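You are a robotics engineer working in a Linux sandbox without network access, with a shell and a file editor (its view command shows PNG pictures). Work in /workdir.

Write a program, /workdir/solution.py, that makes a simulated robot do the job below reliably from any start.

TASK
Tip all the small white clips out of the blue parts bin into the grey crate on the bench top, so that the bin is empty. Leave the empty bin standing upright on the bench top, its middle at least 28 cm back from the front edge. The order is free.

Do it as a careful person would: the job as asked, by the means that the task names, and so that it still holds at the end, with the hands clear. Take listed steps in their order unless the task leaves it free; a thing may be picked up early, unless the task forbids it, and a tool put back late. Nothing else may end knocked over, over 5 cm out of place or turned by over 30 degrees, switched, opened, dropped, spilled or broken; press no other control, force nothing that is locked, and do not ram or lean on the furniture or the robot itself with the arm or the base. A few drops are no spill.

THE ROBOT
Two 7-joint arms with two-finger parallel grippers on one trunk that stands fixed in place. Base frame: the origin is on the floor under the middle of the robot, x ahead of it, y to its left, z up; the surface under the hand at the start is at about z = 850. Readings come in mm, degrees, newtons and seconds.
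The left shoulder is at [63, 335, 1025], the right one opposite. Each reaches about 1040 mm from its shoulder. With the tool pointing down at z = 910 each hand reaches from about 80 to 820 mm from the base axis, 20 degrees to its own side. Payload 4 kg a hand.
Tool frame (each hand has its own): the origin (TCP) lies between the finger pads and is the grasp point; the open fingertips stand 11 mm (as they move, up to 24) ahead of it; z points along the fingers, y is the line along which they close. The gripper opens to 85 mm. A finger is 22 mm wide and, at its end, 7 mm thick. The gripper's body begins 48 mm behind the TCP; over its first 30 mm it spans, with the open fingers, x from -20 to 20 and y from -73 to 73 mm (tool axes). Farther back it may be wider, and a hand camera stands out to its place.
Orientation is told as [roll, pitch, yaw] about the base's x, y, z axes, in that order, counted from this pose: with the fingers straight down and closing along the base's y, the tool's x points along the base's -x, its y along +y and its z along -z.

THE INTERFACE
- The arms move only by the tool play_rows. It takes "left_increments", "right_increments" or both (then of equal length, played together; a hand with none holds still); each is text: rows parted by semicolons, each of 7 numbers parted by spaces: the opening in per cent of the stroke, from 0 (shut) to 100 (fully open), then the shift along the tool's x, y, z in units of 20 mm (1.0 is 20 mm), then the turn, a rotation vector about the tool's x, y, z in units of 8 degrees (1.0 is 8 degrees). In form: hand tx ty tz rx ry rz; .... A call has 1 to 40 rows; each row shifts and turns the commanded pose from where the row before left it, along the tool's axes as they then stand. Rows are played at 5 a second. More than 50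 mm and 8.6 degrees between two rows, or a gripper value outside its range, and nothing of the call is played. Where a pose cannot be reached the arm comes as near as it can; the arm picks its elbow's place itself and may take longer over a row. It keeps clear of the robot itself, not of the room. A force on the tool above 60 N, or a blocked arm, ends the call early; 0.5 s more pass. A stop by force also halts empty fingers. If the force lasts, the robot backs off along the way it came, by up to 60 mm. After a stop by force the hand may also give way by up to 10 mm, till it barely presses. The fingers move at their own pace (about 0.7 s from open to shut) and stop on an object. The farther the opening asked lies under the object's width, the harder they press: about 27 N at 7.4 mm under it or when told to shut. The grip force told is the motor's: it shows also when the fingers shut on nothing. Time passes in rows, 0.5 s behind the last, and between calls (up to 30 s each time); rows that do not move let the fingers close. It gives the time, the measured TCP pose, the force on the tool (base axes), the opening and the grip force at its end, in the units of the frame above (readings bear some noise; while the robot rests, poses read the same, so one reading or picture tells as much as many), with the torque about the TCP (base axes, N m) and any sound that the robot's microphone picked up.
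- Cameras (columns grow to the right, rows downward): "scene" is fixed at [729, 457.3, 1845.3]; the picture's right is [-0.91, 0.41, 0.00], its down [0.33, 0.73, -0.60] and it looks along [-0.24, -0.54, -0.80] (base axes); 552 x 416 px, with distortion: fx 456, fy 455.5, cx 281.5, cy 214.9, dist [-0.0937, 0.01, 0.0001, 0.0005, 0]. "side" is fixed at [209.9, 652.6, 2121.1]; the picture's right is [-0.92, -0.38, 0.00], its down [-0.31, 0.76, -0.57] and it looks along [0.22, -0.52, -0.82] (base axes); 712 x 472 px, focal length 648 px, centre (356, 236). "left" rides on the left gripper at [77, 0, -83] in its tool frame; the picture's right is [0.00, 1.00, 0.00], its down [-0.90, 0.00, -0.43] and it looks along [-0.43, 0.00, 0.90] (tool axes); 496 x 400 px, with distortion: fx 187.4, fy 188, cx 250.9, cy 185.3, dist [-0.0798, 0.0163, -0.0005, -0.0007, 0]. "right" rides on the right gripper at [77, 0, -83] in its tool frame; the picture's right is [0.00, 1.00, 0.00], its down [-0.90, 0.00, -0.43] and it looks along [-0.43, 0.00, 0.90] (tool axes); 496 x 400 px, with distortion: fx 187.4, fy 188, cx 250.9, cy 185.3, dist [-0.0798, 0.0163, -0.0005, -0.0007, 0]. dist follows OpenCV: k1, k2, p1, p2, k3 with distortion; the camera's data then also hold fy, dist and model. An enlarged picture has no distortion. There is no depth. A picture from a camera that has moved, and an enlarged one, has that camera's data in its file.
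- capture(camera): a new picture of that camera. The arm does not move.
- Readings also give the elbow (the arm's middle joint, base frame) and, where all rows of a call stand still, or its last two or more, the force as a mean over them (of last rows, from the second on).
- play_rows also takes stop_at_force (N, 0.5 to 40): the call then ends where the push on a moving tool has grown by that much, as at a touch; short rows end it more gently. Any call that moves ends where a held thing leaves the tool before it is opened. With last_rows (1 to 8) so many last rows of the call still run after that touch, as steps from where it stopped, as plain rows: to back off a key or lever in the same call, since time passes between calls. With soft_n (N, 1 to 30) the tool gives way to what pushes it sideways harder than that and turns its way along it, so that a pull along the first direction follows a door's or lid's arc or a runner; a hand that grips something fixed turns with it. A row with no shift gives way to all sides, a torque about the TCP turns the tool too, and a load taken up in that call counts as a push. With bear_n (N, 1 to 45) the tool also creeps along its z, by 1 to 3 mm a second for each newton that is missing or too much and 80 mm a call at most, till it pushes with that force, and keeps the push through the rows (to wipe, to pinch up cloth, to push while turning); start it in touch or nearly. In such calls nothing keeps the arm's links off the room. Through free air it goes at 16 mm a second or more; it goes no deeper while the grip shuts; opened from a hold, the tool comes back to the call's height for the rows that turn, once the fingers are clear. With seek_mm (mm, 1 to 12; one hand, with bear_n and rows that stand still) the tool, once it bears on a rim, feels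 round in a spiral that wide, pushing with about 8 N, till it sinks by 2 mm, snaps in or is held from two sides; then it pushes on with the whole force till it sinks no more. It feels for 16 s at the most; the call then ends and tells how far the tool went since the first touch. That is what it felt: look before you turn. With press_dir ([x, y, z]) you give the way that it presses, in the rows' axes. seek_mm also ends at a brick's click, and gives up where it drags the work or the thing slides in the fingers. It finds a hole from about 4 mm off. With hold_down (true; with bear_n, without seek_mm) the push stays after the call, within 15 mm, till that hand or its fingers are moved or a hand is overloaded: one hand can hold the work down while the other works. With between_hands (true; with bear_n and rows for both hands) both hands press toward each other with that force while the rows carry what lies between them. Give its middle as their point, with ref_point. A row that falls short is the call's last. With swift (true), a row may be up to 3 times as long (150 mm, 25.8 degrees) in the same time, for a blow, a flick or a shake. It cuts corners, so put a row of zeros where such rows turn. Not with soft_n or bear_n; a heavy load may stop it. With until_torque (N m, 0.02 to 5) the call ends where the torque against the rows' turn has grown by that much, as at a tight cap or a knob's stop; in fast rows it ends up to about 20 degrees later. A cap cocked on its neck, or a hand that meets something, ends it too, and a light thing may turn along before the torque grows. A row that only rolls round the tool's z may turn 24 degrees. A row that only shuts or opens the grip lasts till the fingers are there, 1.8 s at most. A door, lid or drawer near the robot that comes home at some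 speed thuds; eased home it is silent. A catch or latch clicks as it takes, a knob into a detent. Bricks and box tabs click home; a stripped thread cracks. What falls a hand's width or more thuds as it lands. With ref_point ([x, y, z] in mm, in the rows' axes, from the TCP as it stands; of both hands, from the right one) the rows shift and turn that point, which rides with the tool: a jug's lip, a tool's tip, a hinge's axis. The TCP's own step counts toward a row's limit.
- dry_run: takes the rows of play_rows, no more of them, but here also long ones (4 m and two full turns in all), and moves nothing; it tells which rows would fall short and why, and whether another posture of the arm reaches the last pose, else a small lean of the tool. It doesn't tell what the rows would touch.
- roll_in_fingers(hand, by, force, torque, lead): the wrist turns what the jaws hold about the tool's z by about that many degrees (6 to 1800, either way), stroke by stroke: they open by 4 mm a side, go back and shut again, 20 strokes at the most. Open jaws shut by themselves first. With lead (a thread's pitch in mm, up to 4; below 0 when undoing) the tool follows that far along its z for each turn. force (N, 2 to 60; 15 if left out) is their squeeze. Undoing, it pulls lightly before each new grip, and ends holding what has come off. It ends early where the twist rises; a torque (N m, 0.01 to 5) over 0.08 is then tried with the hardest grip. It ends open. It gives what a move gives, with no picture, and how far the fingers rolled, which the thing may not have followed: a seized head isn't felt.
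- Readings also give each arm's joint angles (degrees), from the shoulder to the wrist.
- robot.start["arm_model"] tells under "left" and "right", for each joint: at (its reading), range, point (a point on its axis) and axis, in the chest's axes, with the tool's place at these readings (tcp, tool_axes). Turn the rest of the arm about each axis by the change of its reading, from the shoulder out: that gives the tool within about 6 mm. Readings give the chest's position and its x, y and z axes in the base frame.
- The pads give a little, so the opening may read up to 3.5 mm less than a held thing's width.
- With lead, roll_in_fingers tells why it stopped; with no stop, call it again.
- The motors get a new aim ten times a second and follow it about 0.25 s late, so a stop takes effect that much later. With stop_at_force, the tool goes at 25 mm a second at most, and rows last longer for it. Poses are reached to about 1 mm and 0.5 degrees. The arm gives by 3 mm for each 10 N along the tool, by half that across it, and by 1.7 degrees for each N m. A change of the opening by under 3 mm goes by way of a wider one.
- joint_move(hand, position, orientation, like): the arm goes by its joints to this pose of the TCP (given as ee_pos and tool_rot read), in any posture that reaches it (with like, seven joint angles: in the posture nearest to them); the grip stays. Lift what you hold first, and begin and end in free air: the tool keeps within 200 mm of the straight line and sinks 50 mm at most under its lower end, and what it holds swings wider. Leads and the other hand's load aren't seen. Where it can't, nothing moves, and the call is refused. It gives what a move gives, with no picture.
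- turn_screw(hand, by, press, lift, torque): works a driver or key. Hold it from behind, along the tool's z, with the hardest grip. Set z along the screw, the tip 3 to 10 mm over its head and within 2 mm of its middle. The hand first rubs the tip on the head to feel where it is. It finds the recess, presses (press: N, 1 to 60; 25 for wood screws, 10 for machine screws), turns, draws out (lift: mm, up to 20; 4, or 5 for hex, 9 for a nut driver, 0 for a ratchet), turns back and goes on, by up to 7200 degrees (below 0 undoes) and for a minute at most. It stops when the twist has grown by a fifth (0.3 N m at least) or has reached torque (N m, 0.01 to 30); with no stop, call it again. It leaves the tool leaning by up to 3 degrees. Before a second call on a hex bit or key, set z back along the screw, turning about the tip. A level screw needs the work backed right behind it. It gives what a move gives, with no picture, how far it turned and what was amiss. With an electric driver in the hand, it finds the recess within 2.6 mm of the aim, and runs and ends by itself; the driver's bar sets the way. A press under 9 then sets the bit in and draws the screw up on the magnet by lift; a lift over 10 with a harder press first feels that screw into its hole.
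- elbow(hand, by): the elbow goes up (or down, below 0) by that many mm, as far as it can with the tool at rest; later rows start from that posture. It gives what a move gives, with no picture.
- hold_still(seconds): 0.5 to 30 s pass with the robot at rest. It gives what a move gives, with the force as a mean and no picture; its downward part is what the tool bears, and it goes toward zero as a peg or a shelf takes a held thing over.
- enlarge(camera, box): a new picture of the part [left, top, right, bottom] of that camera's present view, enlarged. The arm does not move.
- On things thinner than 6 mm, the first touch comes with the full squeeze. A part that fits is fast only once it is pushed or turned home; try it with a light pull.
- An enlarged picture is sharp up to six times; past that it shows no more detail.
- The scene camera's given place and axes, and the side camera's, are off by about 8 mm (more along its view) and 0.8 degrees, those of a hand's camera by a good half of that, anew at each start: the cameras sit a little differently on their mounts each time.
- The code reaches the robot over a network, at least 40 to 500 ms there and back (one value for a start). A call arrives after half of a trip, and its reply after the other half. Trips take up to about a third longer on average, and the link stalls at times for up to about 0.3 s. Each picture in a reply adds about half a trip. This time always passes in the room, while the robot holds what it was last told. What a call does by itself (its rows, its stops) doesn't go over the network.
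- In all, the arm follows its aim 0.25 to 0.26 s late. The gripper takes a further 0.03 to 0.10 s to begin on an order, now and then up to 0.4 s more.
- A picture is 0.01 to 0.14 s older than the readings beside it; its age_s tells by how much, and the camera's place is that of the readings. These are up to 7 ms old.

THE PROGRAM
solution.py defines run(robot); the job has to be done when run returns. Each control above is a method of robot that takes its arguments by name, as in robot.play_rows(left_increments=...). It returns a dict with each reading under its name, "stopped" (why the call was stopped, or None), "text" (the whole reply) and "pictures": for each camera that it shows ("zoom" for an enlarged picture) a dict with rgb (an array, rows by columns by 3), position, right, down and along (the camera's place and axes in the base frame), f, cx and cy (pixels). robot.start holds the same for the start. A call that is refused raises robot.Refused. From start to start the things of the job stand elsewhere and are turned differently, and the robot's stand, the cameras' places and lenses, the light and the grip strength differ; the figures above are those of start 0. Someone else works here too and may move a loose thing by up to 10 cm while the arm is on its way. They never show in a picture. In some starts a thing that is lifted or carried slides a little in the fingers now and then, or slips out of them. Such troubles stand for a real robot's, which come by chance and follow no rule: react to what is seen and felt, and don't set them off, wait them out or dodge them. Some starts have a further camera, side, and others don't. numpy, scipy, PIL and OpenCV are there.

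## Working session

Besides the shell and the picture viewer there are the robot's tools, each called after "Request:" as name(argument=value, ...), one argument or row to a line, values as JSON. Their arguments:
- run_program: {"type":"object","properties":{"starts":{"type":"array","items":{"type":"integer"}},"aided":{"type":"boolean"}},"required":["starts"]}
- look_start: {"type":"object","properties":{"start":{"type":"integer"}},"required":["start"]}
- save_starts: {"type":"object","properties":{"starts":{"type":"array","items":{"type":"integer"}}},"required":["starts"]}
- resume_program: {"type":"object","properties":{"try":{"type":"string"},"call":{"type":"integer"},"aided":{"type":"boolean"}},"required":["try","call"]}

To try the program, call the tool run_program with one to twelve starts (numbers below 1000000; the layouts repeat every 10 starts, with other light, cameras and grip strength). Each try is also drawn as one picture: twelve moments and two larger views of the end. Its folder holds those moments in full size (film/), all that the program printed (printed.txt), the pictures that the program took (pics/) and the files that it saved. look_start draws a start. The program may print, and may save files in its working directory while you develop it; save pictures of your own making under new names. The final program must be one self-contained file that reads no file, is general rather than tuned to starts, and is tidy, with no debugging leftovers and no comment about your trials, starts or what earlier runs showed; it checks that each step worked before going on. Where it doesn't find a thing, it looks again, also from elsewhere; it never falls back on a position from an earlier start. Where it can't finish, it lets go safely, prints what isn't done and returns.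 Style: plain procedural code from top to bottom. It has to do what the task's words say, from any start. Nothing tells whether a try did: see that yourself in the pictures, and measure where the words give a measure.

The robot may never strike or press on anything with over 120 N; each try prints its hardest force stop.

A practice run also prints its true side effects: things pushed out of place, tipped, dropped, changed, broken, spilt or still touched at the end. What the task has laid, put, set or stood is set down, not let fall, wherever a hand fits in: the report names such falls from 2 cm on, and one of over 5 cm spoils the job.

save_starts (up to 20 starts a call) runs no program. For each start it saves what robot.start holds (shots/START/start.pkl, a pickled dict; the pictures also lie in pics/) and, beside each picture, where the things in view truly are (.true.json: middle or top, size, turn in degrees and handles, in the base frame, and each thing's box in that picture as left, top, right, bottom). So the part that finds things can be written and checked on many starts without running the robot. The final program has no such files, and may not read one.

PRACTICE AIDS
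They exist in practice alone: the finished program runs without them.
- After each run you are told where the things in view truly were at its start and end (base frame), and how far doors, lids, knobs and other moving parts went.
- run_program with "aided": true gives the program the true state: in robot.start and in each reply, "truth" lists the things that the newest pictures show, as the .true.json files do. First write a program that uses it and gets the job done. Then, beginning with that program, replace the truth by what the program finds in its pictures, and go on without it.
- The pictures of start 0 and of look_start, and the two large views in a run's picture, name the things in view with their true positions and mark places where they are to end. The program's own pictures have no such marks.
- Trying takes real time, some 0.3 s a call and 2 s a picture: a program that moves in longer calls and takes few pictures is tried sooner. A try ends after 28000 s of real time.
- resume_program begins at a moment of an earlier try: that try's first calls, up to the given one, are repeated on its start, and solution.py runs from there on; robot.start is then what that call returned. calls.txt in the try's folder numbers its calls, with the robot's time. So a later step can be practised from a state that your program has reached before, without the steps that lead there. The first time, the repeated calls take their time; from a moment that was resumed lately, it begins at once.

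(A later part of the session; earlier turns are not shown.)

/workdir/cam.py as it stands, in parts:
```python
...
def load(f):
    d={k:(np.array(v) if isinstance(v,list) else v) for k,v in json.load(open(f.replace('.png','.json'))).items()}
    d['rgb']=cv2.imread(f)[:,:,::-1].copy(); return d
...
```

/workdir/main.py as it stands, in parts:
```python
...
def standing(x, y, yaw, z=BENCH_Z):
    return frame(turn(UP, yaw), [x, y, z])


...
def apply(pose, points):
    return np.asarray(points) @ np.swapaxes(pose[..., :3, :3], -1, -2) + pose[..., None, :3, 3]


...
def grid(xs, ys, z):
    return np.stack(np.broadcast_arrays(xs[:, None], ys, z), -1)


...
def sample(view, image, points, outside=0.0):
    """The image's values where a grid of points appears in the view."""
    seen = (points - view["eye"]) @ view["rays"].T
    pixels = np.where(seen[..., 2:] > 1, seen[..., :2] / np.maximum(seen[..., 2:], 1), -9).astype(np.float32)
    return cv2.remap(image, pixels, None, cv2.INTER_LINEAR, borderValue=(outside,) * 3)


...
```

Request:
run_program(
  starts=[110,111,112,113,114,115,116,117,118,119],
  aided=false,
)

```text
start 110: the program ran to its end; ended at 98 s after 33 calls; force stops 0; side effects: none; picture: runs/016_start110/film.png
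truly, at the start (base frame, mm): clips bin middle [508.0, 194.0, 912.0], turned 67.0 degrees; grey crate middle [532.0, -212.0, 910.0], turned 146.0 degrees; white trim clip middle [575.0, 98.0, 861.0], turned 36.0 degrees; white trim clip middle [575.0, 134.0, 861.0], turned -147.0 degrees; white trim clip middle [541.0, 113.0, 861.0], turned -49.0 degrees; white trim clip middle [546.0, 152.0, 861.0], turned 60.0 degrees; white trim clip middle [561.0, 117.0, 861.0], turned 177.0 degrees; white trim clip middle [594.0, 174.0, 861.0], turned 165.0 degrees; white trim clip middle [516.0, 140.0, 861.0], turned -168.0 degrees; white trim clip middle [558.0, 176.0, 861.0], turned -125.0 degrees; white trim clip middle [573.0, 153.0, 861.0], turned -46.0 degrees; checking bench top [720.0, 20.0, 850.0], turned -90.0 degrees
truly, at the end (base frame, mm): clips bin middle [598.0, 136.0, 912.0], turned 67.0 degrees; grey crate middle [532.0, -212.0, 910.0], turned 146.0 degrees; white trim clip middle [590.0, -266.0, 865.0], turned 22.0 degrees; white trim clip middle [457.0, -300.0, 861.0], turned 6.0 degrees; white trim clip middle [335.0, -213.0, 861.0], turned 162.0 degrees; white trim clip middle [375.0, -254.0, 861.0], turned 57.0 degrees; white trim clip middle [513.0, -190.0, 861.0], turned 134.0 degrees; white trim clip middle [394.0, -242.0, 861.0], turned -115.0 degrees; white trim clip middle [437.0, -237.0, 861.0], turned 77.0 degrees; white trim clip middle [514.0, -245.0, 861.0], turned -149.0 degrees; white trim clip middle [619.0, -243.0, 861.0], turned -85.0 degrees; checking bench top [720.0, 20.0, 850.0], turned -90.0 degrees
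Done: the bin is empty and stands 352 mm from the front edge.

start 111: the program ran to its end; ended at 95 s after 33 calls; force stops 0; side effects: none; picture: runs/016_start111/film.png
truly, at the start (base frame, mm): clips bin middle [589.0, 259.0, 912.0], turned 79.0 degrees; grey crate middle [654.0, -187.0, 910.0], turned 82.0 degrees; white trim clip middle [675.0, 180.0, 861.0], turned 48.0 degrees; white trim clip middle [668.0, 215.0, 861.0], turned -134.0 degrees; white trim clip middle [638.0, 187.0, 861.0], turned -37.0 degrees; white trim clip middle [635.0, 226.0, 861.0], turned 73.0 degrees; white trim clip middle [657.0, 195.0, 861.0], turned -170.0 degrees; white trim clip middle [677.0, 258.0, 861.0], turned 178.0 degrees; white trim clip middle [609.0, 208.0, 861.0], turned -156.0 degrees; white trim clip middle [642.0, 252.0, 861.0], turned -112.0 degrees; white trim clip middle [661.0, 233.0, 861.0], turned -34.0 degrees; checking bench top [770.0, 70.0, 850.0], turned -90.0 degrees
truly, at the end (base frame, mm): clips bin middle [638.0, 277.0, 912.0], turned 79.0 degrees; grey crate middle [654.0, -187.0, 910.0], turned 82.0 degrees; white trim clip middle [766.0, -147.0, 861.0], turned -13.0 degrees; white trim clip middle [769.0, -205.0, 861.0], turned 50.0 degrees; white trim clip middle [748.0, -223.0, 861.0], turned 52.0 degrees; white trim clip middle [565.0, -123.0, 861.0], turned 1.0 degrees; white trim clip middle [715.0, -86.0, 861.0], turned -58.0 degrees; white trim clip middle [713.0, -104.0, 861.0], turned 8.0 degrees; white trim clip middle [618.0, -169.0, 861.0], turned -65.0 degrees; white trim clip middle [626.0, -186.0, 861.0], turned -67.0 degrees; white trim clip middle [734.0, -133.0, 861.0], turned 8.0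 degrees; checking bench top [770.0, 70.0, 850.0], turned -90.0 degrees
Done: the bin is empty and stands 348 mm from the front edge.

start 112: the program ran to its end; ended at 145 s after 65 calls; force stops 0; side effects: none; picture: runs/016_start112/film.png
truly, at the start (base frame, mm): clips bin middle [650.0, 209.0, 912.0], turned 111.0 degrees; grey crate middle [625.0, -182.0, 910.0], turned 130.0 degrees; white trim clip middle [765.0, 186.0, 861.0], turned 80.0 degrees; white trim clip middle [740.0, 212.0, 861.0], turned -103.0 degrees; white trim clip middle [730.0, 173.0, 861.0], turned -5.0 degrees; white trim clip middle [706.0, 205.0, 861.0], turned 104.0 degrees; white trim clip middle [741.0, 190.0, 861.0], turned -139.0 degrees; white trim clip middle [725.0, 254.0, 861.0], turned -151.0 degrees; white trim clip middle [694.0, 175.0, 861.0], turned -124.0 degrees; white trim clip middle [699.0, 231.0, 861.0], turned -81.0 degrees; white trim clip middle [725.0, 224.0, 861.0], turned -2.0 degrees; checking bench top [770.0, 70.0, 850.0], turned -90.0 degrees
truly, at the end (base frame, mm): clips bin middle [642.0, 216.0, 912.0], turned 83.0 degrees; grey crate middle [625.0, -182.0, 910.0], turned 130.0 degrees; white trim clip middle [603.0, -19.0, 861.0], turned 45.0 degrees; white trim clip middle [717.0, -106.0, 861.0], turned 21.0 degrees; white trim clip middle [614.0, -147.0, 861.0], turned -158.0 degrees; white trim clip middle [705.0, -133.0, 861.0], turned -96.0 degrees; white trim clip middle [701.0, -154.0, 861.0], turned -92.0 degrees; white trim clip middle [621.0, -26.0, 861.0], turned -77.0 degrees; white trim clip middle [532.0, -56.0, 865.0], turned -173.0 degrees; white trim clip middle [694.0, -98.0, 865.0],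 turned -8.0 degrees; white trim clip middle [770.0, -217.0, 865.0], turned -77.0 degrees; checking bench top [770.0, 70.0, 850.0], turned -90.0 degrees
The bin slid in the fingers or left them.
The bin slid in the fingers or left them.
Done: the bin is empty and stands 346 mm from the front edge.

start 113: the program ran to its end; ended at 96 s after 33 calls; force stops 0; side effects: none; picture: runs/016_start113/film.png
truly, at the start (base frame, mm): clips bin middle [589.0, 166.0, 912.0], turned 105.0 degrees; grey crate middle [582.0, -233.0, 910.0], turned 10.0 degrees; white trim clip middle [701.0, 132.0, 861.0], turned 74.0 degrees; white trim clip middle [679.0, 161.0, 861.0], turned -108.0 degrees; white trim clip middle [665.0, 123.0, 861.0], turned -11.0 degrees; white trim clip middle [645.0, 157.0, 861.0], turned 98.0 degrees; white trim clip middle [678.0, 138.0, 861.0], turned -144.0 degrees; white trim clip middle [668.0, 204.0, 861.0], turned -156.0 degrees; white trim clip middle [629.0, 128.0, 861.0], turned -130.0 degrees; white trim clip middle [640.0, 183.0, 861.0], turned -86.0 degrees; white trim clip middle [665.0, 174.0, 861.0], turned -8.0 degrees; checking bench top [770.0, 70.0, 850.0], turned -90.0 degrees
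truly, at the end (base frame, mm): clips bin middle [642.0, 189.0, 912.0], turned 105.0 degrees; grey crate middle [582.0, -233.0, 910.0], turned 10.0 degrees; white trim clip middle [558.0, -162.0, 861.0], turned 56.0 degrees; white trim clip middle [748.0, -248.0, 861.0], turned -85.0 degrees; white trim clip middle [720.0, -163.0, 861.0], turned -112.0 degrees; white trim clip middle [543.0, -256.0, 861.0], turned -170.0 degrees; white trim clip middle [714.0, -185.0, 861.0], turned -167.0 degrees; white trim clip middle [722.0, -106.0, 861.0], turned 10.0 degrees; white trim clip middle [709.0, -286.0, 861.0], turned -151.0 degrees; white trim clip middle [645.0, -193.0, 861.0], turned 8.0 degrees; white trim clip middle [598.0, -266.0, 861.0], turned 75.0 degrees; checking bench top [770.0, 70.0, 850.0], turned -90.0 degrees
Done: the bin is empty and stands 346 mm from the front edge.

start 114: the program ran to its end; ended at 88 s after 33 calls; force stops 0; side effects: none; picture: runs/016_start114/film.png
truly, at the start (base frame, mm): clips bin middle [665.0, 194.0, 912.0], turned 90.0 degrees; grey crate middle [611.0, -146.0, 910.0], turned -109.0 degrees; white trim clip middle [764.0, 132.0, 861.0], turned 59.0 degrees; white trim clip middle [750.0, 165.0, 861.0], turned -124.0 degrees; white trim clip middle [727.0, 132.0, 861.0], turned -26.0 degrees; white trim clip middle [716.0, 170.0, 861.0], turned 83.0 degrees; white trim clip middle [744.0, 144.0, 861.0], turned -160.0 degrees; white trim clip middle [752.0, 209.0, 861.0], turned -172.0 degrees; white trim clip middle [694.0, 147.0, 861.0], turned -145.0 degrees; white trim clip middle [718.0, 197.0, 861.0], turned -102.0 degrees; white trim clip middle [740.0, 181.0, 861.0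], turned -23.0 degrees; checking bench top [770.0, 20.0, 850.0], turned -90.0 degrees
truly, at the end (base frame, mm): clips bin middle [647.0, 236.0, 912.0], turned 91.0 degrees; grey crate middle [611.0, -146.0, 910.0], turned -109.0 degrees; white trim clip middle [553.0, -147.0, 861.0], turned -5.0 degrees; white trim clip middle [643.0, 12.0, 865.0], turned -99.0 degrees; white trim clip middle [707.0, -144.0, 861.0], turned -71.0 degrees; white trim clip middle [715.0, -80.0, 861.0], turned 34.0 degrees; white trim clip middle [700.0, -125.0, 861.0], turned 108.0 degrees; white trim clip middle [622.0, -137.0, 865.0], turned -164.0 degrees; white trim clip middle [726.0, -74.0, 865.0], turned 124.0 degrees; white trim clip middle [687.0, 4.0, 861.0], turned 154.0 degrees; white trim clip middle [682.0, -138.0, 861.0], turned 37.0 degrees; checking bench top [770.0, 20.0, 850.0], turned -90.0 degrees
Done: the bin is empty and stands 349 mm from the front edge.

start 115: the program ran to its end; ended at 96 s after 33 calls; force stops 0; side effects: none; picture: runs/016_start115/film.png
truly, at the start (base frame, mm): clips bin middle [554.0, 171.0, 912.0], turned -65.0 degrees; grey crate middle [569.0, -229.0, 910.0], turned 99.0 degrees; white trim clip middle [438.0, 186.0, 861.0], turned -97.0 degrees; white trim clip middle [464.0, 162.0, 861.0], turned 81.0 degrees; white trim clip middle [472.0, 201.0, 861.0], turned 178.0 degrees; white trim clip middle [498.0, 171.0, 861.0], turned -72.0 degrees; white trim clip middle [462.0, 184.0, 861.0], turned 45.0 degrees; white trim clip middle [482.0, 121.0, 861.0], turned 33.0 degrees; white trim clip middle [508.0, 201.0, 861.0], turned 59.0 degrees; white trim clip middle [507.0, 146.0, 861.0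], turned 103.0 degrees; white trim clip middle [480.0, 151.0, 861.0], turned -179.0 degrees; checking bench top [770.0, 20.0, 850.0], turned -90.0 degrees
truly, at the end (base frame, mm): clips bin middle [639.0, 235.0, 912.0], turned -41.0 degrees; grey crate middle [569.0, -229.0, 910.0], turned 99.0 degrees; white trim clip middle [446.0, -209.0, 861.0], turned -173.0 degrees; white trim clip middle [504.0, -269.0, 861.0], turned -21.0 degrees; white trim clip middle [581.0, -147.0, 865.0], turned -108.0 degrees; white trim clip middle [540.0, -257.0, 861.0], turned -163.0 degrees; white trim clip middle [603.0, -183.0, 861.0], turned 63.0 degrees; white trim clip middle [680.0, -154.0, 865.0], turned -149.0 degrees; white trim clip middle [496.0, -340.0, 861.0], turned -133.0 degrees; white trim clip middle [493.0, -259.0, 861.0], turned -27.0 degrees; white trim clip middle [473.0, -255.0, 861.0], turned -161.0 degrees; checking bench top [770.0, 20.0, 850.0], turned -90.0 degrees
Done: the bin is empty and stands 345 mm from the front edge.

start 116: the program ran to its end; ended at 99 s after 33 calls; force stops 0; side effects: none; picture: runs/016_start116/film.png
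truly, at the start (base frame, mm): clips bin middle [564.0, 142.0, 912.0], turned -83.0 degrees; grey crate middle [650.0, -230.0, 910.0], turned -90.0 degrees; white trim clip middle [458.0, 191.0, 861.0], turned -114.0 degrees; white trim clip middle [476.0, 160.0, 861.0], turned 64.0 degrees; white trim clip middle [495.0, 195.0, 861.0], turned 161.0 degrees; white trim clip middle [510.0, 159.0, 861.0], turned -90.0 degrees; white trim clip middle [480.0, 182.0, 861.0], turned 28.0 degrees; white trim clip middle [480.0, 116.0, 861.0], turned 16.0 degrees; white trim clip middle [529.0, 185.0, 861.0], turned 42.0 degrees; white trim clip middle [512.0, 132.0, 861.0], turned 85.0 degrees; white trim clip middle [488.0, 145.0, 861.0], turned 164.0 degrees; checking bench top [720.0, 20.0, 850.0], turned -90.0 degrees
truly, at the end (base frame, mm): clips bin middle [582.0, 123.0, 912.0], turned -83.0 degrees; grey crate middle [650.0, -230.0, 910.0], turned -90.0 degrees; white trim clip middle [651.0, -199.0, 861.0], turned -154.0 degrees; white trim clip middle [591.0, -169.0, 861.0], turned 125.0 degrees; white trim clip middle [648.0, -141.0, 861.0], turned -155.0 degrees; white trim clip middle [586.0, -255.0, 861.0], turned -150.0 degrees; white trim clip middle [638.0, -75.0, 861.0], turned 3.0 degrees; white trim clip middle [590.0, -117.0, 861.0], turned -68.0 degrees; white trim clip middle [609.0, -319.0, 861.0], turned -174.0 degrees; white trim clip middle [665.0, -175.0, 861.0], turned 43.0 degrees; white trim clip middle [634.0, -167.0, 861.0], turned -81.0 degrees; checking bench top [720.0, 20.0, 850.0], turned -90.0 degrees
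Done: the bin is empty and stands 336 mm from the front edge.

start 117: the program ran to its end; ended at 105 s after 33 calls; force stops 0; side effects: none; picture: runs/016_start117/film.png
truly, at the start (base frame, mm): clips bin middle [495.0, 234.0, 912.0], turned -114.0 degrees; grey crate middle [584.0, -145.0, 910.0], turned 47.0 degrees; white trim clip middle [429.0, 330.0, 861.0], turned -145.0 degrees; white trim clip middle [428.0, 295.0, 861.0], turned 33.0 degrees; white trim clip middle [463.0, 315.0, 861.0], turned 130.0 degrees; white trim clip middle [458.0, 276.0, 861.0], turned -121.0 degrees; white trim clip middle [443.0, 311.0, 861.0], turned -3.0 degrees; white trim clip middle [410.0, 255.0, 861.0], turned -15.0 degrees; white trim clip middle [487.0, 288.0, 861.0], turned 11.0 degrees; white trim clip middle [445.0, 253.0, 861.0], turned 55.0 degrees; white trim clip middle [431.0, 275.0, 861.0], turned 133.0 degrees; checking bench top [720.0, 120.0, 850.0], turned -90.0 degrees
truly, at the end (base frame, mm): clips bin middle [581.0, 318.0, 912.0], turned -113.0 degrees; grey crate middle [584.0, -145.0, 910.0], turned 47.0 degrees; white trim clip middle [635.0, -81.0, 861.0], turned 162.0 degrees; white trim clip middle [724.0, -156.0, 865.0], turned -63.0 degrees; white trim clip middle [630.0, 11.0, 861.0], turned 160.0 degrees; white trim clip middle [539.0, -66.0, 861.0], turned 81.0 degrees; white trim clip middle [597.0, -156.0, 861.0], turned 152.0 degrees; white trim clip middle [621.0, -88.0, 861.0], turned 110.0 degrees; white trim clip middle [700.0, -115.0, 861.0], turned 159.0 degrees; white trim clip middle [599.0, -122.0, 865.0], turned 21.0 degrees; checking bench top [720.0, 120.0, 850.0], turned -90.0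 degrees
Done: the bin is empty and stands 339 mm from the front edge.

start 118: the program ran to its end; ended at 90 s after 33 calls; force stops 0; side effects: none; picture: runs/016_start118/film.png
truly, at the start (base frame, mm): clips bin middle [623.0, 297.0, 912.0], turned -124.0 degrees; grey crate middle [701.0, -79.0, 910.0], turned 78.0 degrees; white trim clip middle [576.0, 404.0, 861.0], turned -155.0 degrees; white trim clip middle [569.0, 369.0, 861.0], turned 22.0 degrees; white trim clip middle [607.0, 382.0, 861.0], turned 120.0 degrees; white trim clip middle [594.0, 345.0, 861.0], turned -131.0 degrees; white trim clip middle [586.0, 383.0, 861.0], turned -14.0 degrees; white trim clip middle [543.0, 333.0, 861.0], turned -26.0 degrees; white trim clip middle [625.0, 352.0, 861.0], turned 1.0 degrees; white trim clip middle [577.0, 324.0, 861.0], turned 44.0 degrees; white trim clip middle [568.0, 349.0, 861.0], turned 123.0 degrees; checking bench top [820.0, 70.0, 850.0], turned -90.0 degrees
truly, at the end (base frame, mm): clips bin middle [708.0, 314.0, 912.0], turned -124.0 degrees; grey crate middle [701.0, -79.0, 910.0], turned 78.0 degrees; white trim clip middle [823.0, 66.0, 865.0], turned 102.0 degrees; white trim clip middle [643.0, -66.0, 861.0], turned 61.0 degrees; white trim clip middle [685.0, -2.0, 865.0], turned 175.0 degrees; white trim clip middle [771.0, -222.0, 861.0], turned 121.0 degrees; white trim clip middle [786.0, -63.0, 865.0], turned -35.0 degrees; white trim clip middle [694.0, -83.0, 861.0], turned 172.0 degrees; white trim clip middle [675.0, -30.0, 861.0], turned -69.0 degrees; white trim clip middle [654.0, 60.0, 861.0], turned -177.0 degrees; white trim clip middle [736.0, 85.0, 861.0], turned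 1.0 degrees; checking bench top [820.0, 70.0, 850.0], turned -90.0 degrees
Done: the bin is empty and stands 350 mm from the front edge.

start 119: the program ran to its end; ended at 133 s after 50 calls; force stops 0; side effects: none; picture: runs/016_start119/film.png
truly, at the start (base frame, mm): clips bin middle [668.0, 66.0, 912.0], turned 67.0 degrees; grey crate middle [528.0, -262.0, 910.0], turned -7.0 degrees; white trim clip middle [735.0, -30.0, 861.0], turned 36.0 degrees; white trim clip middle [735.0, 6.0, 861.0], turned -147.0 degrees; white trim clip middle [701.0, -15.0, 861.0], turned -49.0 degrees; white trim clip middle [706.0, 24.0, 861.0], turned 60.0 degrees; white trim clip middle [721.0, -11.0, 861.0], turned 177.0 degrees; white trim clip middle [754.0, 46.0, 861.0], turned 165.0 degrees; white trim clip middle [676.0, 11.0, 861.0], turned -168.0 degrees; white trim clip middle [718.0, 48.0, 861.0], turned -125.0 degrees; white trim clip middle [733.0, 25.0, 861.0], turned -46.0 degrees; checking bench top [720.0, 70.0, 850.0], turned -90.0 degrees
truly, at the end (base frame, mm): clips bin middle [666.0, 58.0, 912.0], turned 68.0 degrees; grey crate middle [528.0, -262.0, 910.0], turned -7.0 degrees; white trim clip middle [586.0, -279.0, 865.0], turned 170.0 degrees; white trim clip middle [682.0, -324.0, 861.0], turned -148.0 degrees; white trim clip middle [683.0, -197.0, 861.0], turned 85.0 degrees; white trim clip middle [634.0, -381.0, 861.0], turned 50.0 degrees; white trim clip middle [552.0, -196.0, 861.0], turned -103.0 degrees; white trim clip middle [583.0, -254.0, 865.0], turned 13.0 degrees; white trim clip middle [589.0, -177.0, 861.0], turned 23.0 degrees; white trim clip middle [688.0, -251.0, 865.0], turned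 40.0 degrees; white trim clip middle [691.0, -210.0, 861.0], turned 119.0 degrees; checking bench top [720.0, 70.0, 850.0], turned -90.0 degrees
The bin slid in the fingers or left them.
Done: the bin is empty and stands 424 mm from the front edge.
```

```bash
cd /workdir && python3 - <<'E'
import numpy as np
D={110:((532,-212,146),(598,720),[(590,-266),(457,-300),(335,-213),(375,-254),(513,-190),(394,-242),(437,-237),(514,-245),(619,-243)]),
111:((654,-187,82),(638,770),[(766,-147),(769,-205),(748,-223),(565,-123),(715,-86),(713,-104),(618,-169),(626,-186),(734,-133)]),
112:((625,-182,130),(642,770),[(603,-19),(717,-106),(614,-147),(705,-133),(701,-154),(621,-26),(532,-56),(694,-98),(770,-217)]),
113:((582,-233,10),(642,770),[(558,-162),(748,-248),(720,-163),(543,-256),(714,-185),(722,-106),(709,-286),(645,-193),(598,-266)]),
114:((611,-146,-109),(647,770),[(553,-147),(643,12),(707,-144),(715,-80),(700,-125),(622,-137),(726,-74),(687,4),(682,-138)]),
115:((569,-229,99),(639,770),[(446,-209),(504,-269),(581,-147),(540,-257),(603,-183),(680,-154),(496,-340),(493,-259),(473,-255)]),
116:((650,-230,-90),(582,720),[(651,-199),(591,-169),(648,-141),(586,-255),(638,-75),(590,-117),(609,-319),(665,-175),(634,-167)]),
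117:((584,-145,47),(581,720),[(635,-81),(724,-156),(630,11),(539,-66),(597,-156),(621,-88),(700,-115),(599,-122)]),
118:((701,-79,78),(708,820),[(823,66),(643,-66),(685,-2),(771,-222),(786,-63),(694,-83),(675,-30),(654,60),(736,85)]),
119:((528,-262,-7),(666,720),[(586,-279),(682,-324),(683,-197),(634,-381),(552,-196),(583,-254),(589,-177),(688,-251),(691,-210)])}
for k,((x,y,a),(bx,top),c) in D.items():
    a=np.radians(a);R=np.array([[np.cos(a),-np.sin(a)],[np.sin(a),np.cos(a)]])
    l=(np.array(c)-[x,y])@R
    print(k,len(c),'max |u|,|v|',np.abs(l).max(0).round(), 'inside', (np.abs(l)<[190,140]).all(), 'depth', bx-(top-470))
E
grep -h -A8 '"checking bench top"' shots/0/pics/000_scene.true.json | head -30; ls runs/016_start117/pics runs/016_start117/film
```

```text
110 9 max |u|,|v| [163. 123.] inside True depth 348
111 9 max |u|,|v| [109. 116.] inside True depth 338
112 9 max |u|,|v| [156. 119.] inside True depth 342
113 9 max |u|,|v| [161. 101.] inside True depth 342
114 9 max |u|,|v| [167.  90.] inside True depth 347
115 9 max |u|,|v| [ 98. 121.] inside True depth 339
116 9 max |u|,|v| [155.  64.] inside True depth 332
117 8 max |u|,|v| [145. 110.] inside True depth 331
118 9 max |u|,|v| [168.  98.] inside True depth 358
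119 9 max |u|,|v| [160. 105.] inside True depth 416
runs/016_start117/film:
00_0s.png
01_16s.png
02_28s.png
03_35s.png
04_42s.png
05_49s.png
06_62s.png
07_71s.png
08_76s.png
09_89s.png
10_104s.png
11_105s.png

runs/016_start117/pics:
000_left.json
000_left.png
000_right.json
000_right.png
000_scene.json
000_scene.png
000_side.json
000_side.png
001_left.json
001_left.png
002_right.json
002_right.png
007_left.json
007_left.png
008_right.json
008_right.png
013_left.json
013_left.png
015_left.json
015_left.png
018_left.json
018_left.png
019_right.json
019_right.png
023_right.json
023_right.png
028_right.json
028_right.png
037_left.json
037_left.png
038_right.json
038_right.png
043_left.json
043_left.png
044_right.json
044_right.png
```

View /workdir/runs/016_start117/film.png

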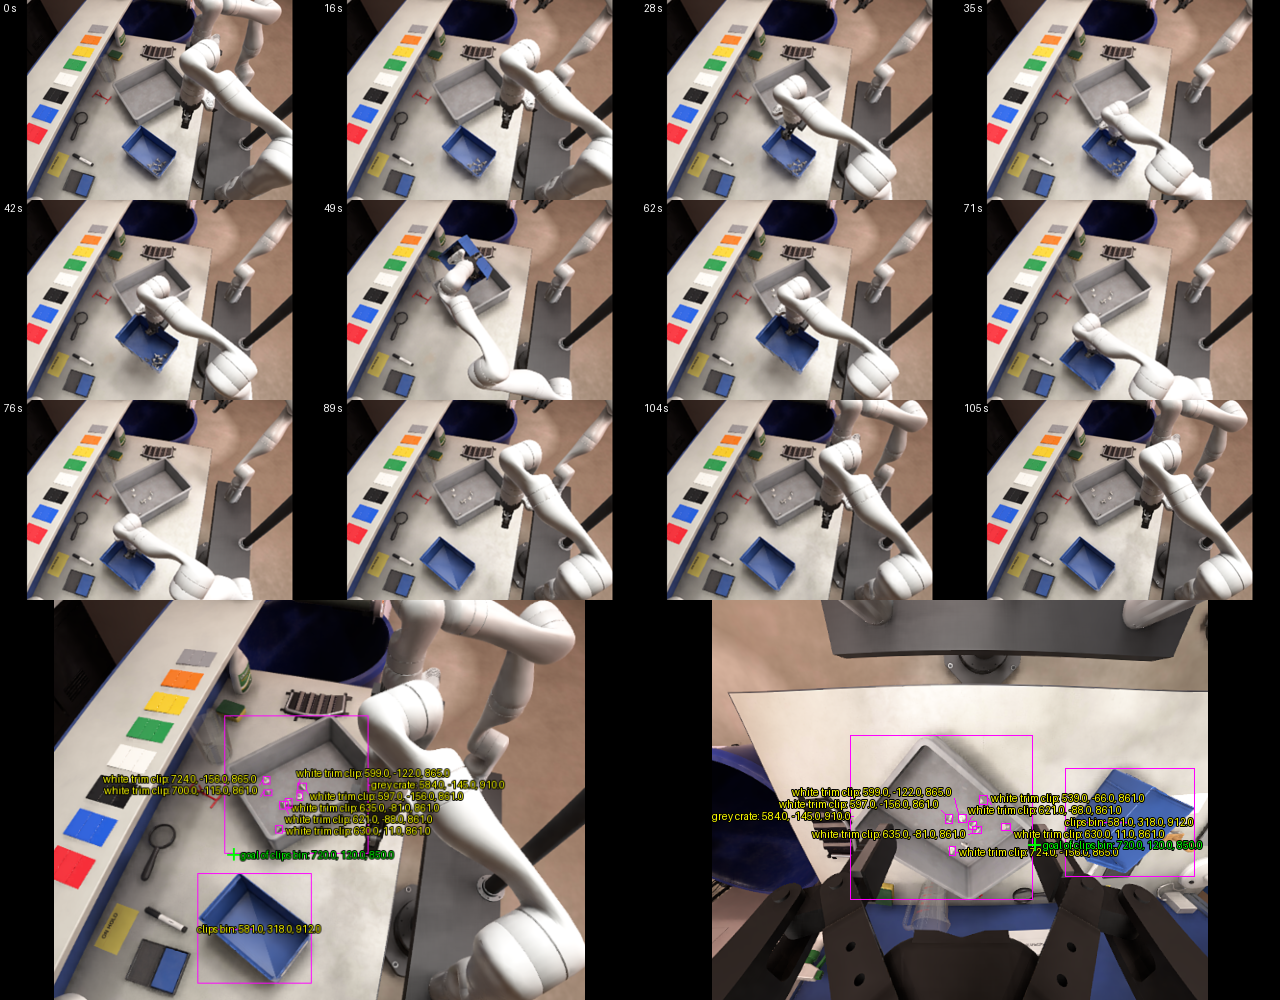

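```bash
cd /workdir && python3 - <<'E'
import json, numpy as np, cv2
from PIL import Image
import main as m
d='runs/016_start117/pics/'
crate=m.standing(584,-145,47)
outs=[]
for n in ('028_right','038_right','043_left','044_right'):
    j=json.load(open(d+n+'.json')); rgb=np.array(Image.open(d+n+'.png').convert('RGB'))
    lens=np.array([[j['f'],0,j['cx']],[0,j.get('fy') or j['f'],j['cy']],[0,0,1]])
    rgb=cv2.undistort(rgb,lens,np.array(j['dist']))
    v=dict(eye=np.array(j['position']),rays=lens@np.array([j['right'],j['down'],j['along']]))
    pts=m.apply(crate,m.grid(np.arange(-230,230,1.0),np.arange(-300,300,1.0),11.0))
    im=m.sample(v,rgb,pts)
    im=np.clip((im.astype(float)-40)*1.4,0,255).astype(np.uint8)
    for p in [(635,-81),(724,-156),(630,11),(539,-66),(597,-156),(621,-88),(700,-115),(599,-122)]:
        l=m.apply(np.linalg.inv(crate),[(*p,861)])[0]
        cv2.circle(im,(int(l[1]+300),int(l[0]+230)),18,(255,0,0),1)
    outs.append(im)
Image.fromarray(np.vstack([np.hstack(outs[:2]),np.hstack(outs[2:])])).save('chk117.png')
E
```

```text
(no output)
```

View /workdir/chk117.png

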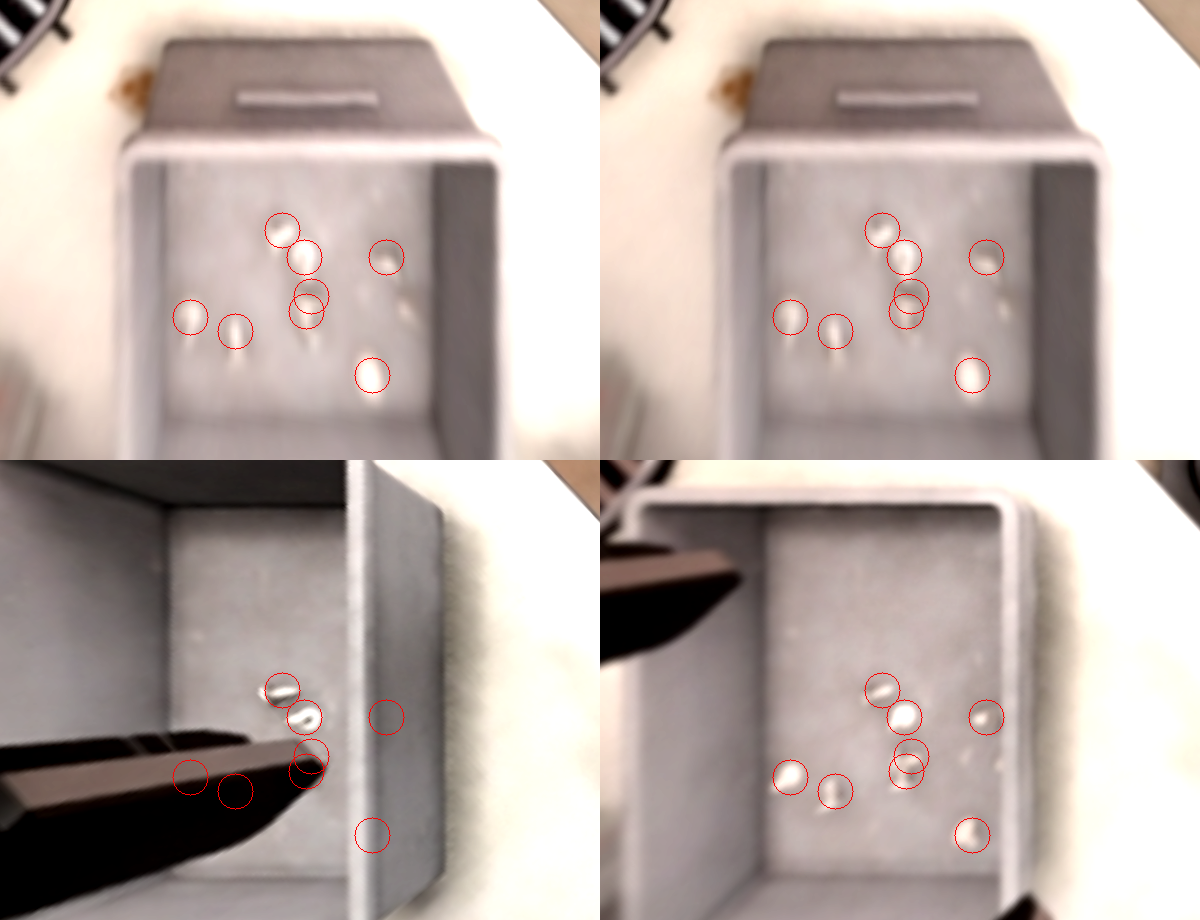

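```bash
cd /workdir && tail -8 runs/016_start117/calls.txt; echo; cut -d' ' -f1,2,4 runs/016_start112/calls.txt | tr '\n' ';'; echo; cut -d' ' -f1,2,4 runs/016_start119/calls.txt | tr '\n' ';'; cat > solution.py <<'E'
def run(robot):
    r = robot.capture(camera='right')
    print([t['centre'] for t in r.get('truth', []) if 'trim clip' in t['name']])
E
```

```text
26 78.2 s play_rows
27 79.3 s play_rows
28 79.6 s capture
29 80.3 s capture
30 88.6 s joint_move
31 103.6 s joint_move
32 104.0 s capture
33 104.6 s capture

1 0.1 capture;2 0.2 capture;3 15.6 joint_move;4 22.5 joint_move;5 22.6 capture;6 22.8 capture;7 24.3 play_rows;8 28.1 play_rows;9 29.5 play_rows;10 29.6 capture;11 31.1 play_rows;12 31.2 capture;13 33.7 play_rows;14 35.1 play_rows;15 36.0 play_rows;16 37.3 play_rows;17 42.8 joint_move;18 42.9 capture;19 43.1 capture;20 51.9 joint_move;21 52.0 capture;22 52.2 capture;23 53.7 play_rows;24 57.6 play_rows;25 58.9 play_rows;26 59.0 capture;27 60.5 play_rows;28 60.6 capture;29 63.6 play_rows;30 64.9 play_rows;31 65.7 play_rows;32 66.5 play_rows;33 72.8 joint_move;34 72.9 capture;35 73.1 capture;36 81.9 joint_move;37 82.0 capture;38 82.2 capture;39 83.7 play_rows;40 87.4 play_rows;41 88.8 play_rows;42 88.9 capture;43 90.4 play_rows;44 90.5 capture;45 93.0 play_rows;46 93.1 capture;47 93.3 capture;48 94.3 dry_run;49 98.7 play_rows;50 98.8 capture;51 105.0 play_rows;52 111.0 play_rows;53 111.1 capture;54 114.0 play_rows;55 118.1 play_rows;56 120.7 play_rows;57 122.8 play_rows;58 124.6 play_rows;59 125.4 play_rows;60 125.5 capture;61 125.7 capture;62 130.4 joint_move;63 144.9 joint_move;64 145.0 capture;65 145.2 capture;
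1 0.1 capture;2 0.3 capture;3 15.8 joint_move;4 26.6 joint_move;5 26.8 capture;6 27.0 capture;7 28.6 play_rows;8 32.4 play_rows;9 33.4 play_rows;10 33.5 capture;11 35.0 play_rows;12 35.1 capture;13 36.6 play_rows;14 39.2 play_rows;15 40.9 play_rows;16 42.5 play_rows;17 43.8 play_rows;18 52.9 joint_move;19 53.0 capture;20 53.3 capture;21 64.8 joint_move;22 64.9 capture;23 65.1 capture;24 66.7 play_rows;25 70.5 play_rows;26 71.8 play_rows;27 72.0 capture;28 73.5 play_rows;29 73.6 capture;30 76.2 play_rows;31 76.3 capture;32 76.6 capture;33 77.5 dry_run;34 81.8 play_rows;35 81.9 capture;36 88.2 play_rows;37 94.4 play_rows;38 94.5 capture;39 97.0 play_rows;40 100.6 play_rows;41 103.2 play_rows;42 105.3 play_rows;43 107.1 play_rows;44 108.5 play_rows;45 108.6 capture;46 108.8 capture;47 118.3 joint_move;48 132.8 joint_move;49 133.0 capture;50 133.2 capture;
```

Request:
resume_program(
  try="016_start117",
  call=29,
  aided=true,
)

```text
start 117: the program ran to its end; ended at 81 s after 1 calls; force stops 0; side effects: none; picture: runs/017_start117/film.png
truly, at the start (base frame, mm): clips bin middle [495.0, 234.0, 912.0], turned -114.0 degrees; grey crate middle [584.0, -145.0, 910.0], turned 47.0 degrees; white trim clip middle [429.0, 330.0, 861.0], turned -145.0 degrees; white trim clip middle [428.0, 295.0, 861.0], turned 33.0 degrees; white trim clip middle [463.0, 315.0, 861.0], turned 130.0 degrees; white trim clip middle [458.0, 276.0, 861.0], turned -121.0 degrees; white trim clip middle [443.0, 311.0, 861.0], turned -3.0 degrees; white trim clip middle [410.0, 255.0, 861.0], turned -15.0 degrees; white trim clip middle [487.0, 288.0, 861.0], turned 11.0 degrees; white trim clip middle [445.0, 253.0, 861.0], turned 55.0 degrees; white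 trim clip middle [431.0, 275.0, 861.0], turned 133.0 degrees; checking bench top [720.0, 120.0, 850.0], turned -90.0 degrees
truly, at the end (base frame, mm): clips bin middle [581.0, 318.0, 912.0], turned -113.0 degrees; grey crate middle [584.0, -145.0, 910.0], turned 47.0 degrees; white trim clip middle [635.0, -81.0, 861.0], turned 162.0 degrees; white trim clip middle [724.0, -156.0, 865.0], turned -63.0 degrees; white trim clip middle [630.0, 11.0, 861.0], turned 160.0 degrees; white trim clip middle [539.0, -66.0, 861.0], turned 81.0 degrees; white trim clip middle [597.0, -156.0, 861.0], turned 152.0 degrees; white trim clip middle [555.0, -21.0, 861.0], turned -69.0 degrees; white trim clip middle [621.0, -88.0, 861.0], turned 110.0 degrees; white trim clip middle [700.0, -115.0, 861.0], turned 159.0 degrees; white trim clip middle [599.0, -122.0, 865.0], turned 21.0 degrees; checking bench top [720.0, 120.0, 850.0], turned -90.0 degrees; black colour chip middle [840.0, 214.0, 1309.0], turned -92.0 degrees; blue colour chip middle [840.0, 292.0, 1309.0], turned -93.0 degrees; white colour chip middle [840.0, 136.0, 1309.0], turned -91.0 degrees; red colour chip middle [840.0, 370.0, 1309.0], turned -94.0 degrees
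[[635.0, -81.0, 861.0], [724.0, -156.0, 865.0], [630.0, 11.0, 861.0], [539.0, -66.0, 861.0], [597.0, -156.0, 861.0], [555.0, -21.0, 861.0], [621.0, -88.0, 861.0], [700.0, -115.0, 861.0], [599.0, -122.0, 865.0]]
```

```bash
cd /workdir && cp main.py solution.py && cmp solution.py runs/016_start119/solution.py && echo restored
```

```text
restored
```

View /workdir/runs/016_start112/film.png

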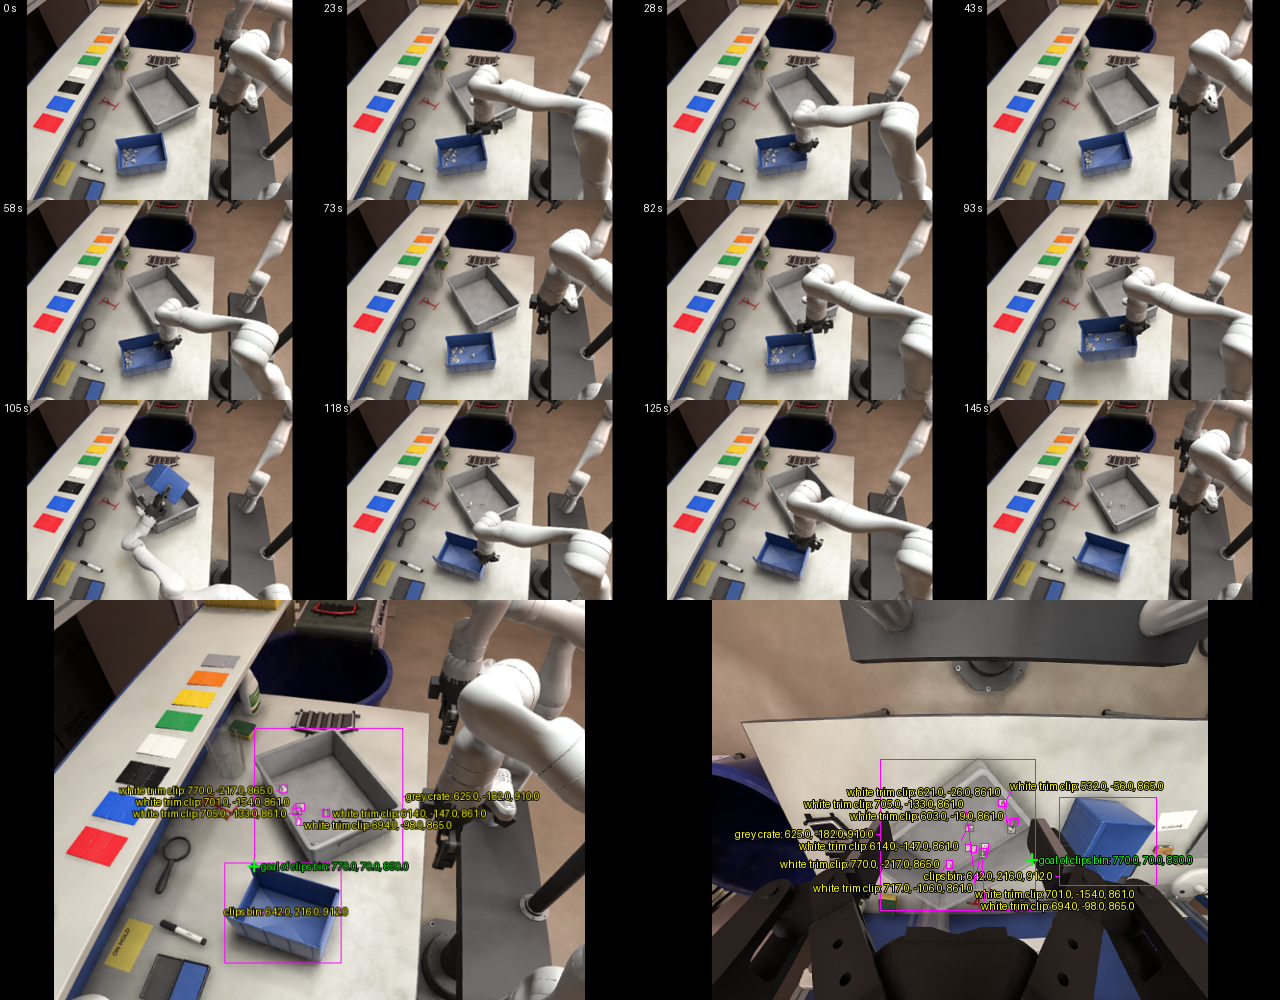

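View /workdir/runs/016_start119/film.png

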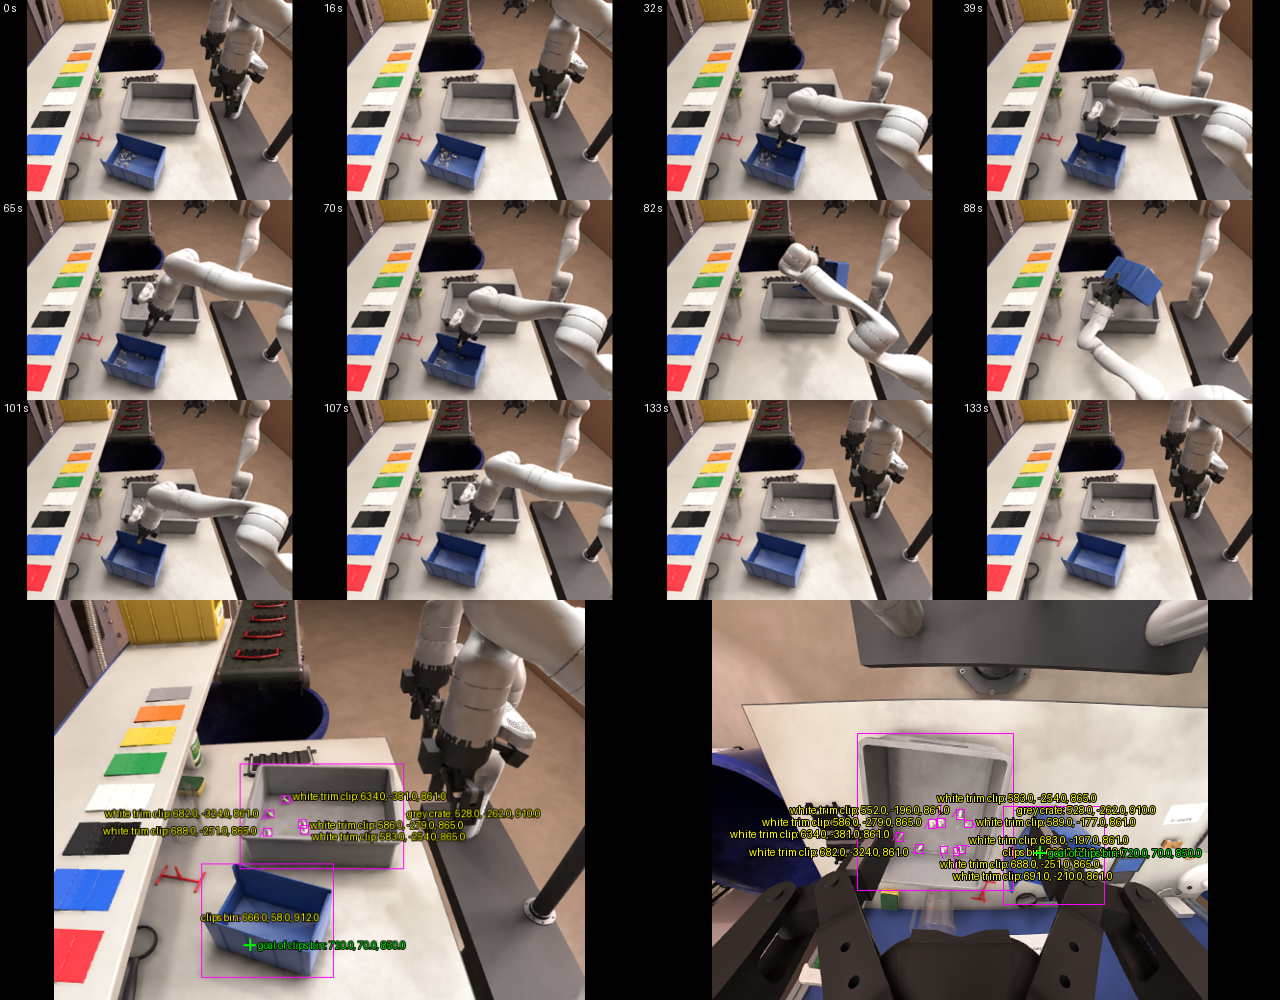

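```bash
cd /workdir && cat > solution.py <<'E'
def run(robot):
    s = robot.start
    print({k: s.get(k) for k in ('time', 'left_ee_pos', 'left_gripper_width', 'left_grip_force', 'stopped', 'heard')})
    r = robot.capture(camera='left')
    print([(t['name'], t['centre'], t.get('tilt')) for t in r.get('truth', []) if 'bin' in t['name']])
E
python3 - <<'E'
from PIL import Image
import os
for r in ('016_start112','016_start119'):
    print(sorted(f for f in os.listdir(f'/workdir/runs/{r}/pics') if f.endswith('left.png')))
E
```

```text
['000_left.png', '001_left.png', '007_left.png', '013_left.png', '015_left.png', '023_left.png', '027_left.png', '033_left.png', '035_left.png', '043_left.png', '047_left.png', '053_left.png', '055_left.png', '058_left.png', '077_left.png', '082_left.png']
['000_left.png', '001_left.png', '007_left.png', '013_left.png', '015_left.png', '024_left.png', '028_left.png', '034_left.png', '036_left.png', '039_left.png', '058_left.png', '064_left.png']
```

Request:
resume_program(
  try="016_start112",
  call=13,
  aided=true,
)

```text
start 112: the program ran to its end; ended at 34 s after 1 calls; force stops 0; side effects: clip bin was dropped, not set down; picture: runs/018_start112/film.png
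truly, at the start (base frame, mm): clips bin middle [650.0, 209.0, 912.0], turned 111.0 degrees; grey crate middle [625.0, -182.0, 910.0], turned 130.0 degrees; white trim clip middle [765.0, 186.0, 861.0], turned 80.0 degrees; white trim clip middle [740.0, 212.0, 861.0], turned -103.0 degrees; white trim clip middle [730.0, 173.0, 861.0], turned -5.0 degrees; white trim clip middle [706.0, 205.0, 861.0], turned 104.0 degrees; white trim clip middle [741.0, 190.0, 861.0], turned -139.0 degrees; white trim clip middle [725.0, 254.0, 861.0], turned -151.0 degrees; white trim clip middle [694.0, 175.0, 861.0], turned -124.0 degrees; white trim clip middle [699.0, 231.0, 861.0], turned -81.0 degrees; white trim clip middle [725.0, 224.0, 861.0], turned -2.0 degrees; checking bench top [770.0, 70.0, 850.0], turned -90.0 degrees
truly, at the end (base frame, mm): clips bin middle [631.0, 205.0, 912.0], turned 115.0 degrees; grey crate middle [625.0, -182.0, 910.0], turned 130.0 degrees; white trim clip middle [751.0, 197.0, 861.0], turned 62.0 degrees; white trim clip middle [726.0, 230.0, 861.0], turned -111.0 degrees; white trim clip middle [732.0, 183.0, 861.0], turned 83.0 degrees; white trim clip middle [713.0, 216.0, 861.0], turned -23.0 degrees; white trim clip middle [735.0, 210.0, 861.0], turned -80.0 degrees; white trim clip middle [717.0, 266.0, 861.0], turned 169.0 degrees; white trim clip middle [712.0, 189.0, 861.0], turned -107.0 degrees; white trim clip middle [705.0, 243.0, 861.0], turned 156.0 degrees; white trim clip middle [718.0, 240.0, 861.0], turned 56.0 degrees; checking bench top [770.0, 70.0, 850.0], turned -90.0 degrees; black colour chip middle [890.0, 164.0, 1309.0], turned -92.0 degrees; blue colour chip middle [890.0, 242.0, 1309.0], turned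 -93.0 degrees; white colour chip middle [890.0, 86.0, 1309.0], turned -91.0 degrees; marker pen middle [900.0, 300.0, 859.0], turned -10.0 degrees
{'time': 33.7, 'left_ee_pos': [546.7, 166.2, 1086.4], 'left_gripper_width': 0.0, 'left_grip_force': 19.5, 'stopped': None, 'heard': None}
[('clips bin', [631.0, 205.0, 912.0], 0)]
```

Request:
resume_program(
  try="016_start112",
  call=29,
  aided=true,
)

```text
start 112: the program ran to its end; ended at 63 s after 1 calls; force stops 0; side effects: clip bin is still touched; picture: runs/019_start112/film.png
truly, at the start (base frame, mm): clips bin middle [650.0, 209.0, 912.0], turned 111.0 degrees; grey crate middle [625.0, -182.0, 910.0], turned 130.0 degrees; white trim clip middle [765.0, 186.0, 861.0], turned 80.0 degrees; white trim clip middle [740.0, 212.0, 861.0], turned -103.0 degrees; white trim clip middle [730.0, 173.0, 861.0], turned -5.0 degrees; white trim clip middle [706.0, 205.0, 861.0], turned 104.0 degrees; white trim clip middle [741.0, 190.0, 861.0], turned -139.0 degrees; white trim clip middle [725.0, 254.0, 861.0], turned -151.0 degrees; white trim clip middle [694.0, 175.0, 861.0], turned -124.0 degrees; white trim clip middle [699.0, 231.0, 861.0], turned -81.0 degrees; white trim clip middle [725.0, 224.0, 861.0], turned -2.0 degrees; checking bench top [770.0, 70.0, 850.0], turned -90.0 degrees
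truly, at the end (base frame, mm): clips bin middle [634.0, 202.0, 1057.0], turned 115.0 degrees; grey crate middle [625.0, -182.0, 910.0], turned 130.0 degrees; white trim clip middle [751.0, 194.0, 1002.0], turned 64.0 degrees; white trim clip middle [727.0, 227.0, 1002.0], turned -109.0 degrees; white trim clip middle [733.0, 181.0, 1003.0], turned 88.0 degrees; white trim clip middle [717.0, 214.0, 1003.0], turned -78.0 degrees; white trim clip middle [735.0, 208.0, 1002.0], turned -74.0 degrees; white trim clip middle [717.0, 264.0, 1002.0], turned 169.0 degrees; white trim clip middle [712.0, 186.0, 1003.0], turned -101.0 degrees; white trim clip middle [705.0, 241.0, 1003.0], turned 157.0 degrees; white trim clip middle [719.0, 237.0, 1002.0], turned 58.0 degrees; checking bench top [770.0, 70.0, 850.0], turned -90.0 degrees; black colour chip middle [890.0, 164.0, 1309.0], turned -92.0 degrees; white colour chip middle [890.0, 86.0, 1309.0], turned -91.0 degrees; blue colour chip middle [890.0, 242.0, 1309.0], turned -93.0 degrees
{'time': 63.2, 'left_ee_pos': [530.5, 152.7, 1085.3], 'left_gripper_width': 3.2, 'left_grip_force': 21.9, 'stopped': None, 'heard': None}
[('clips bin', [633.0, 202.0, 1058.0], 2)]
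```

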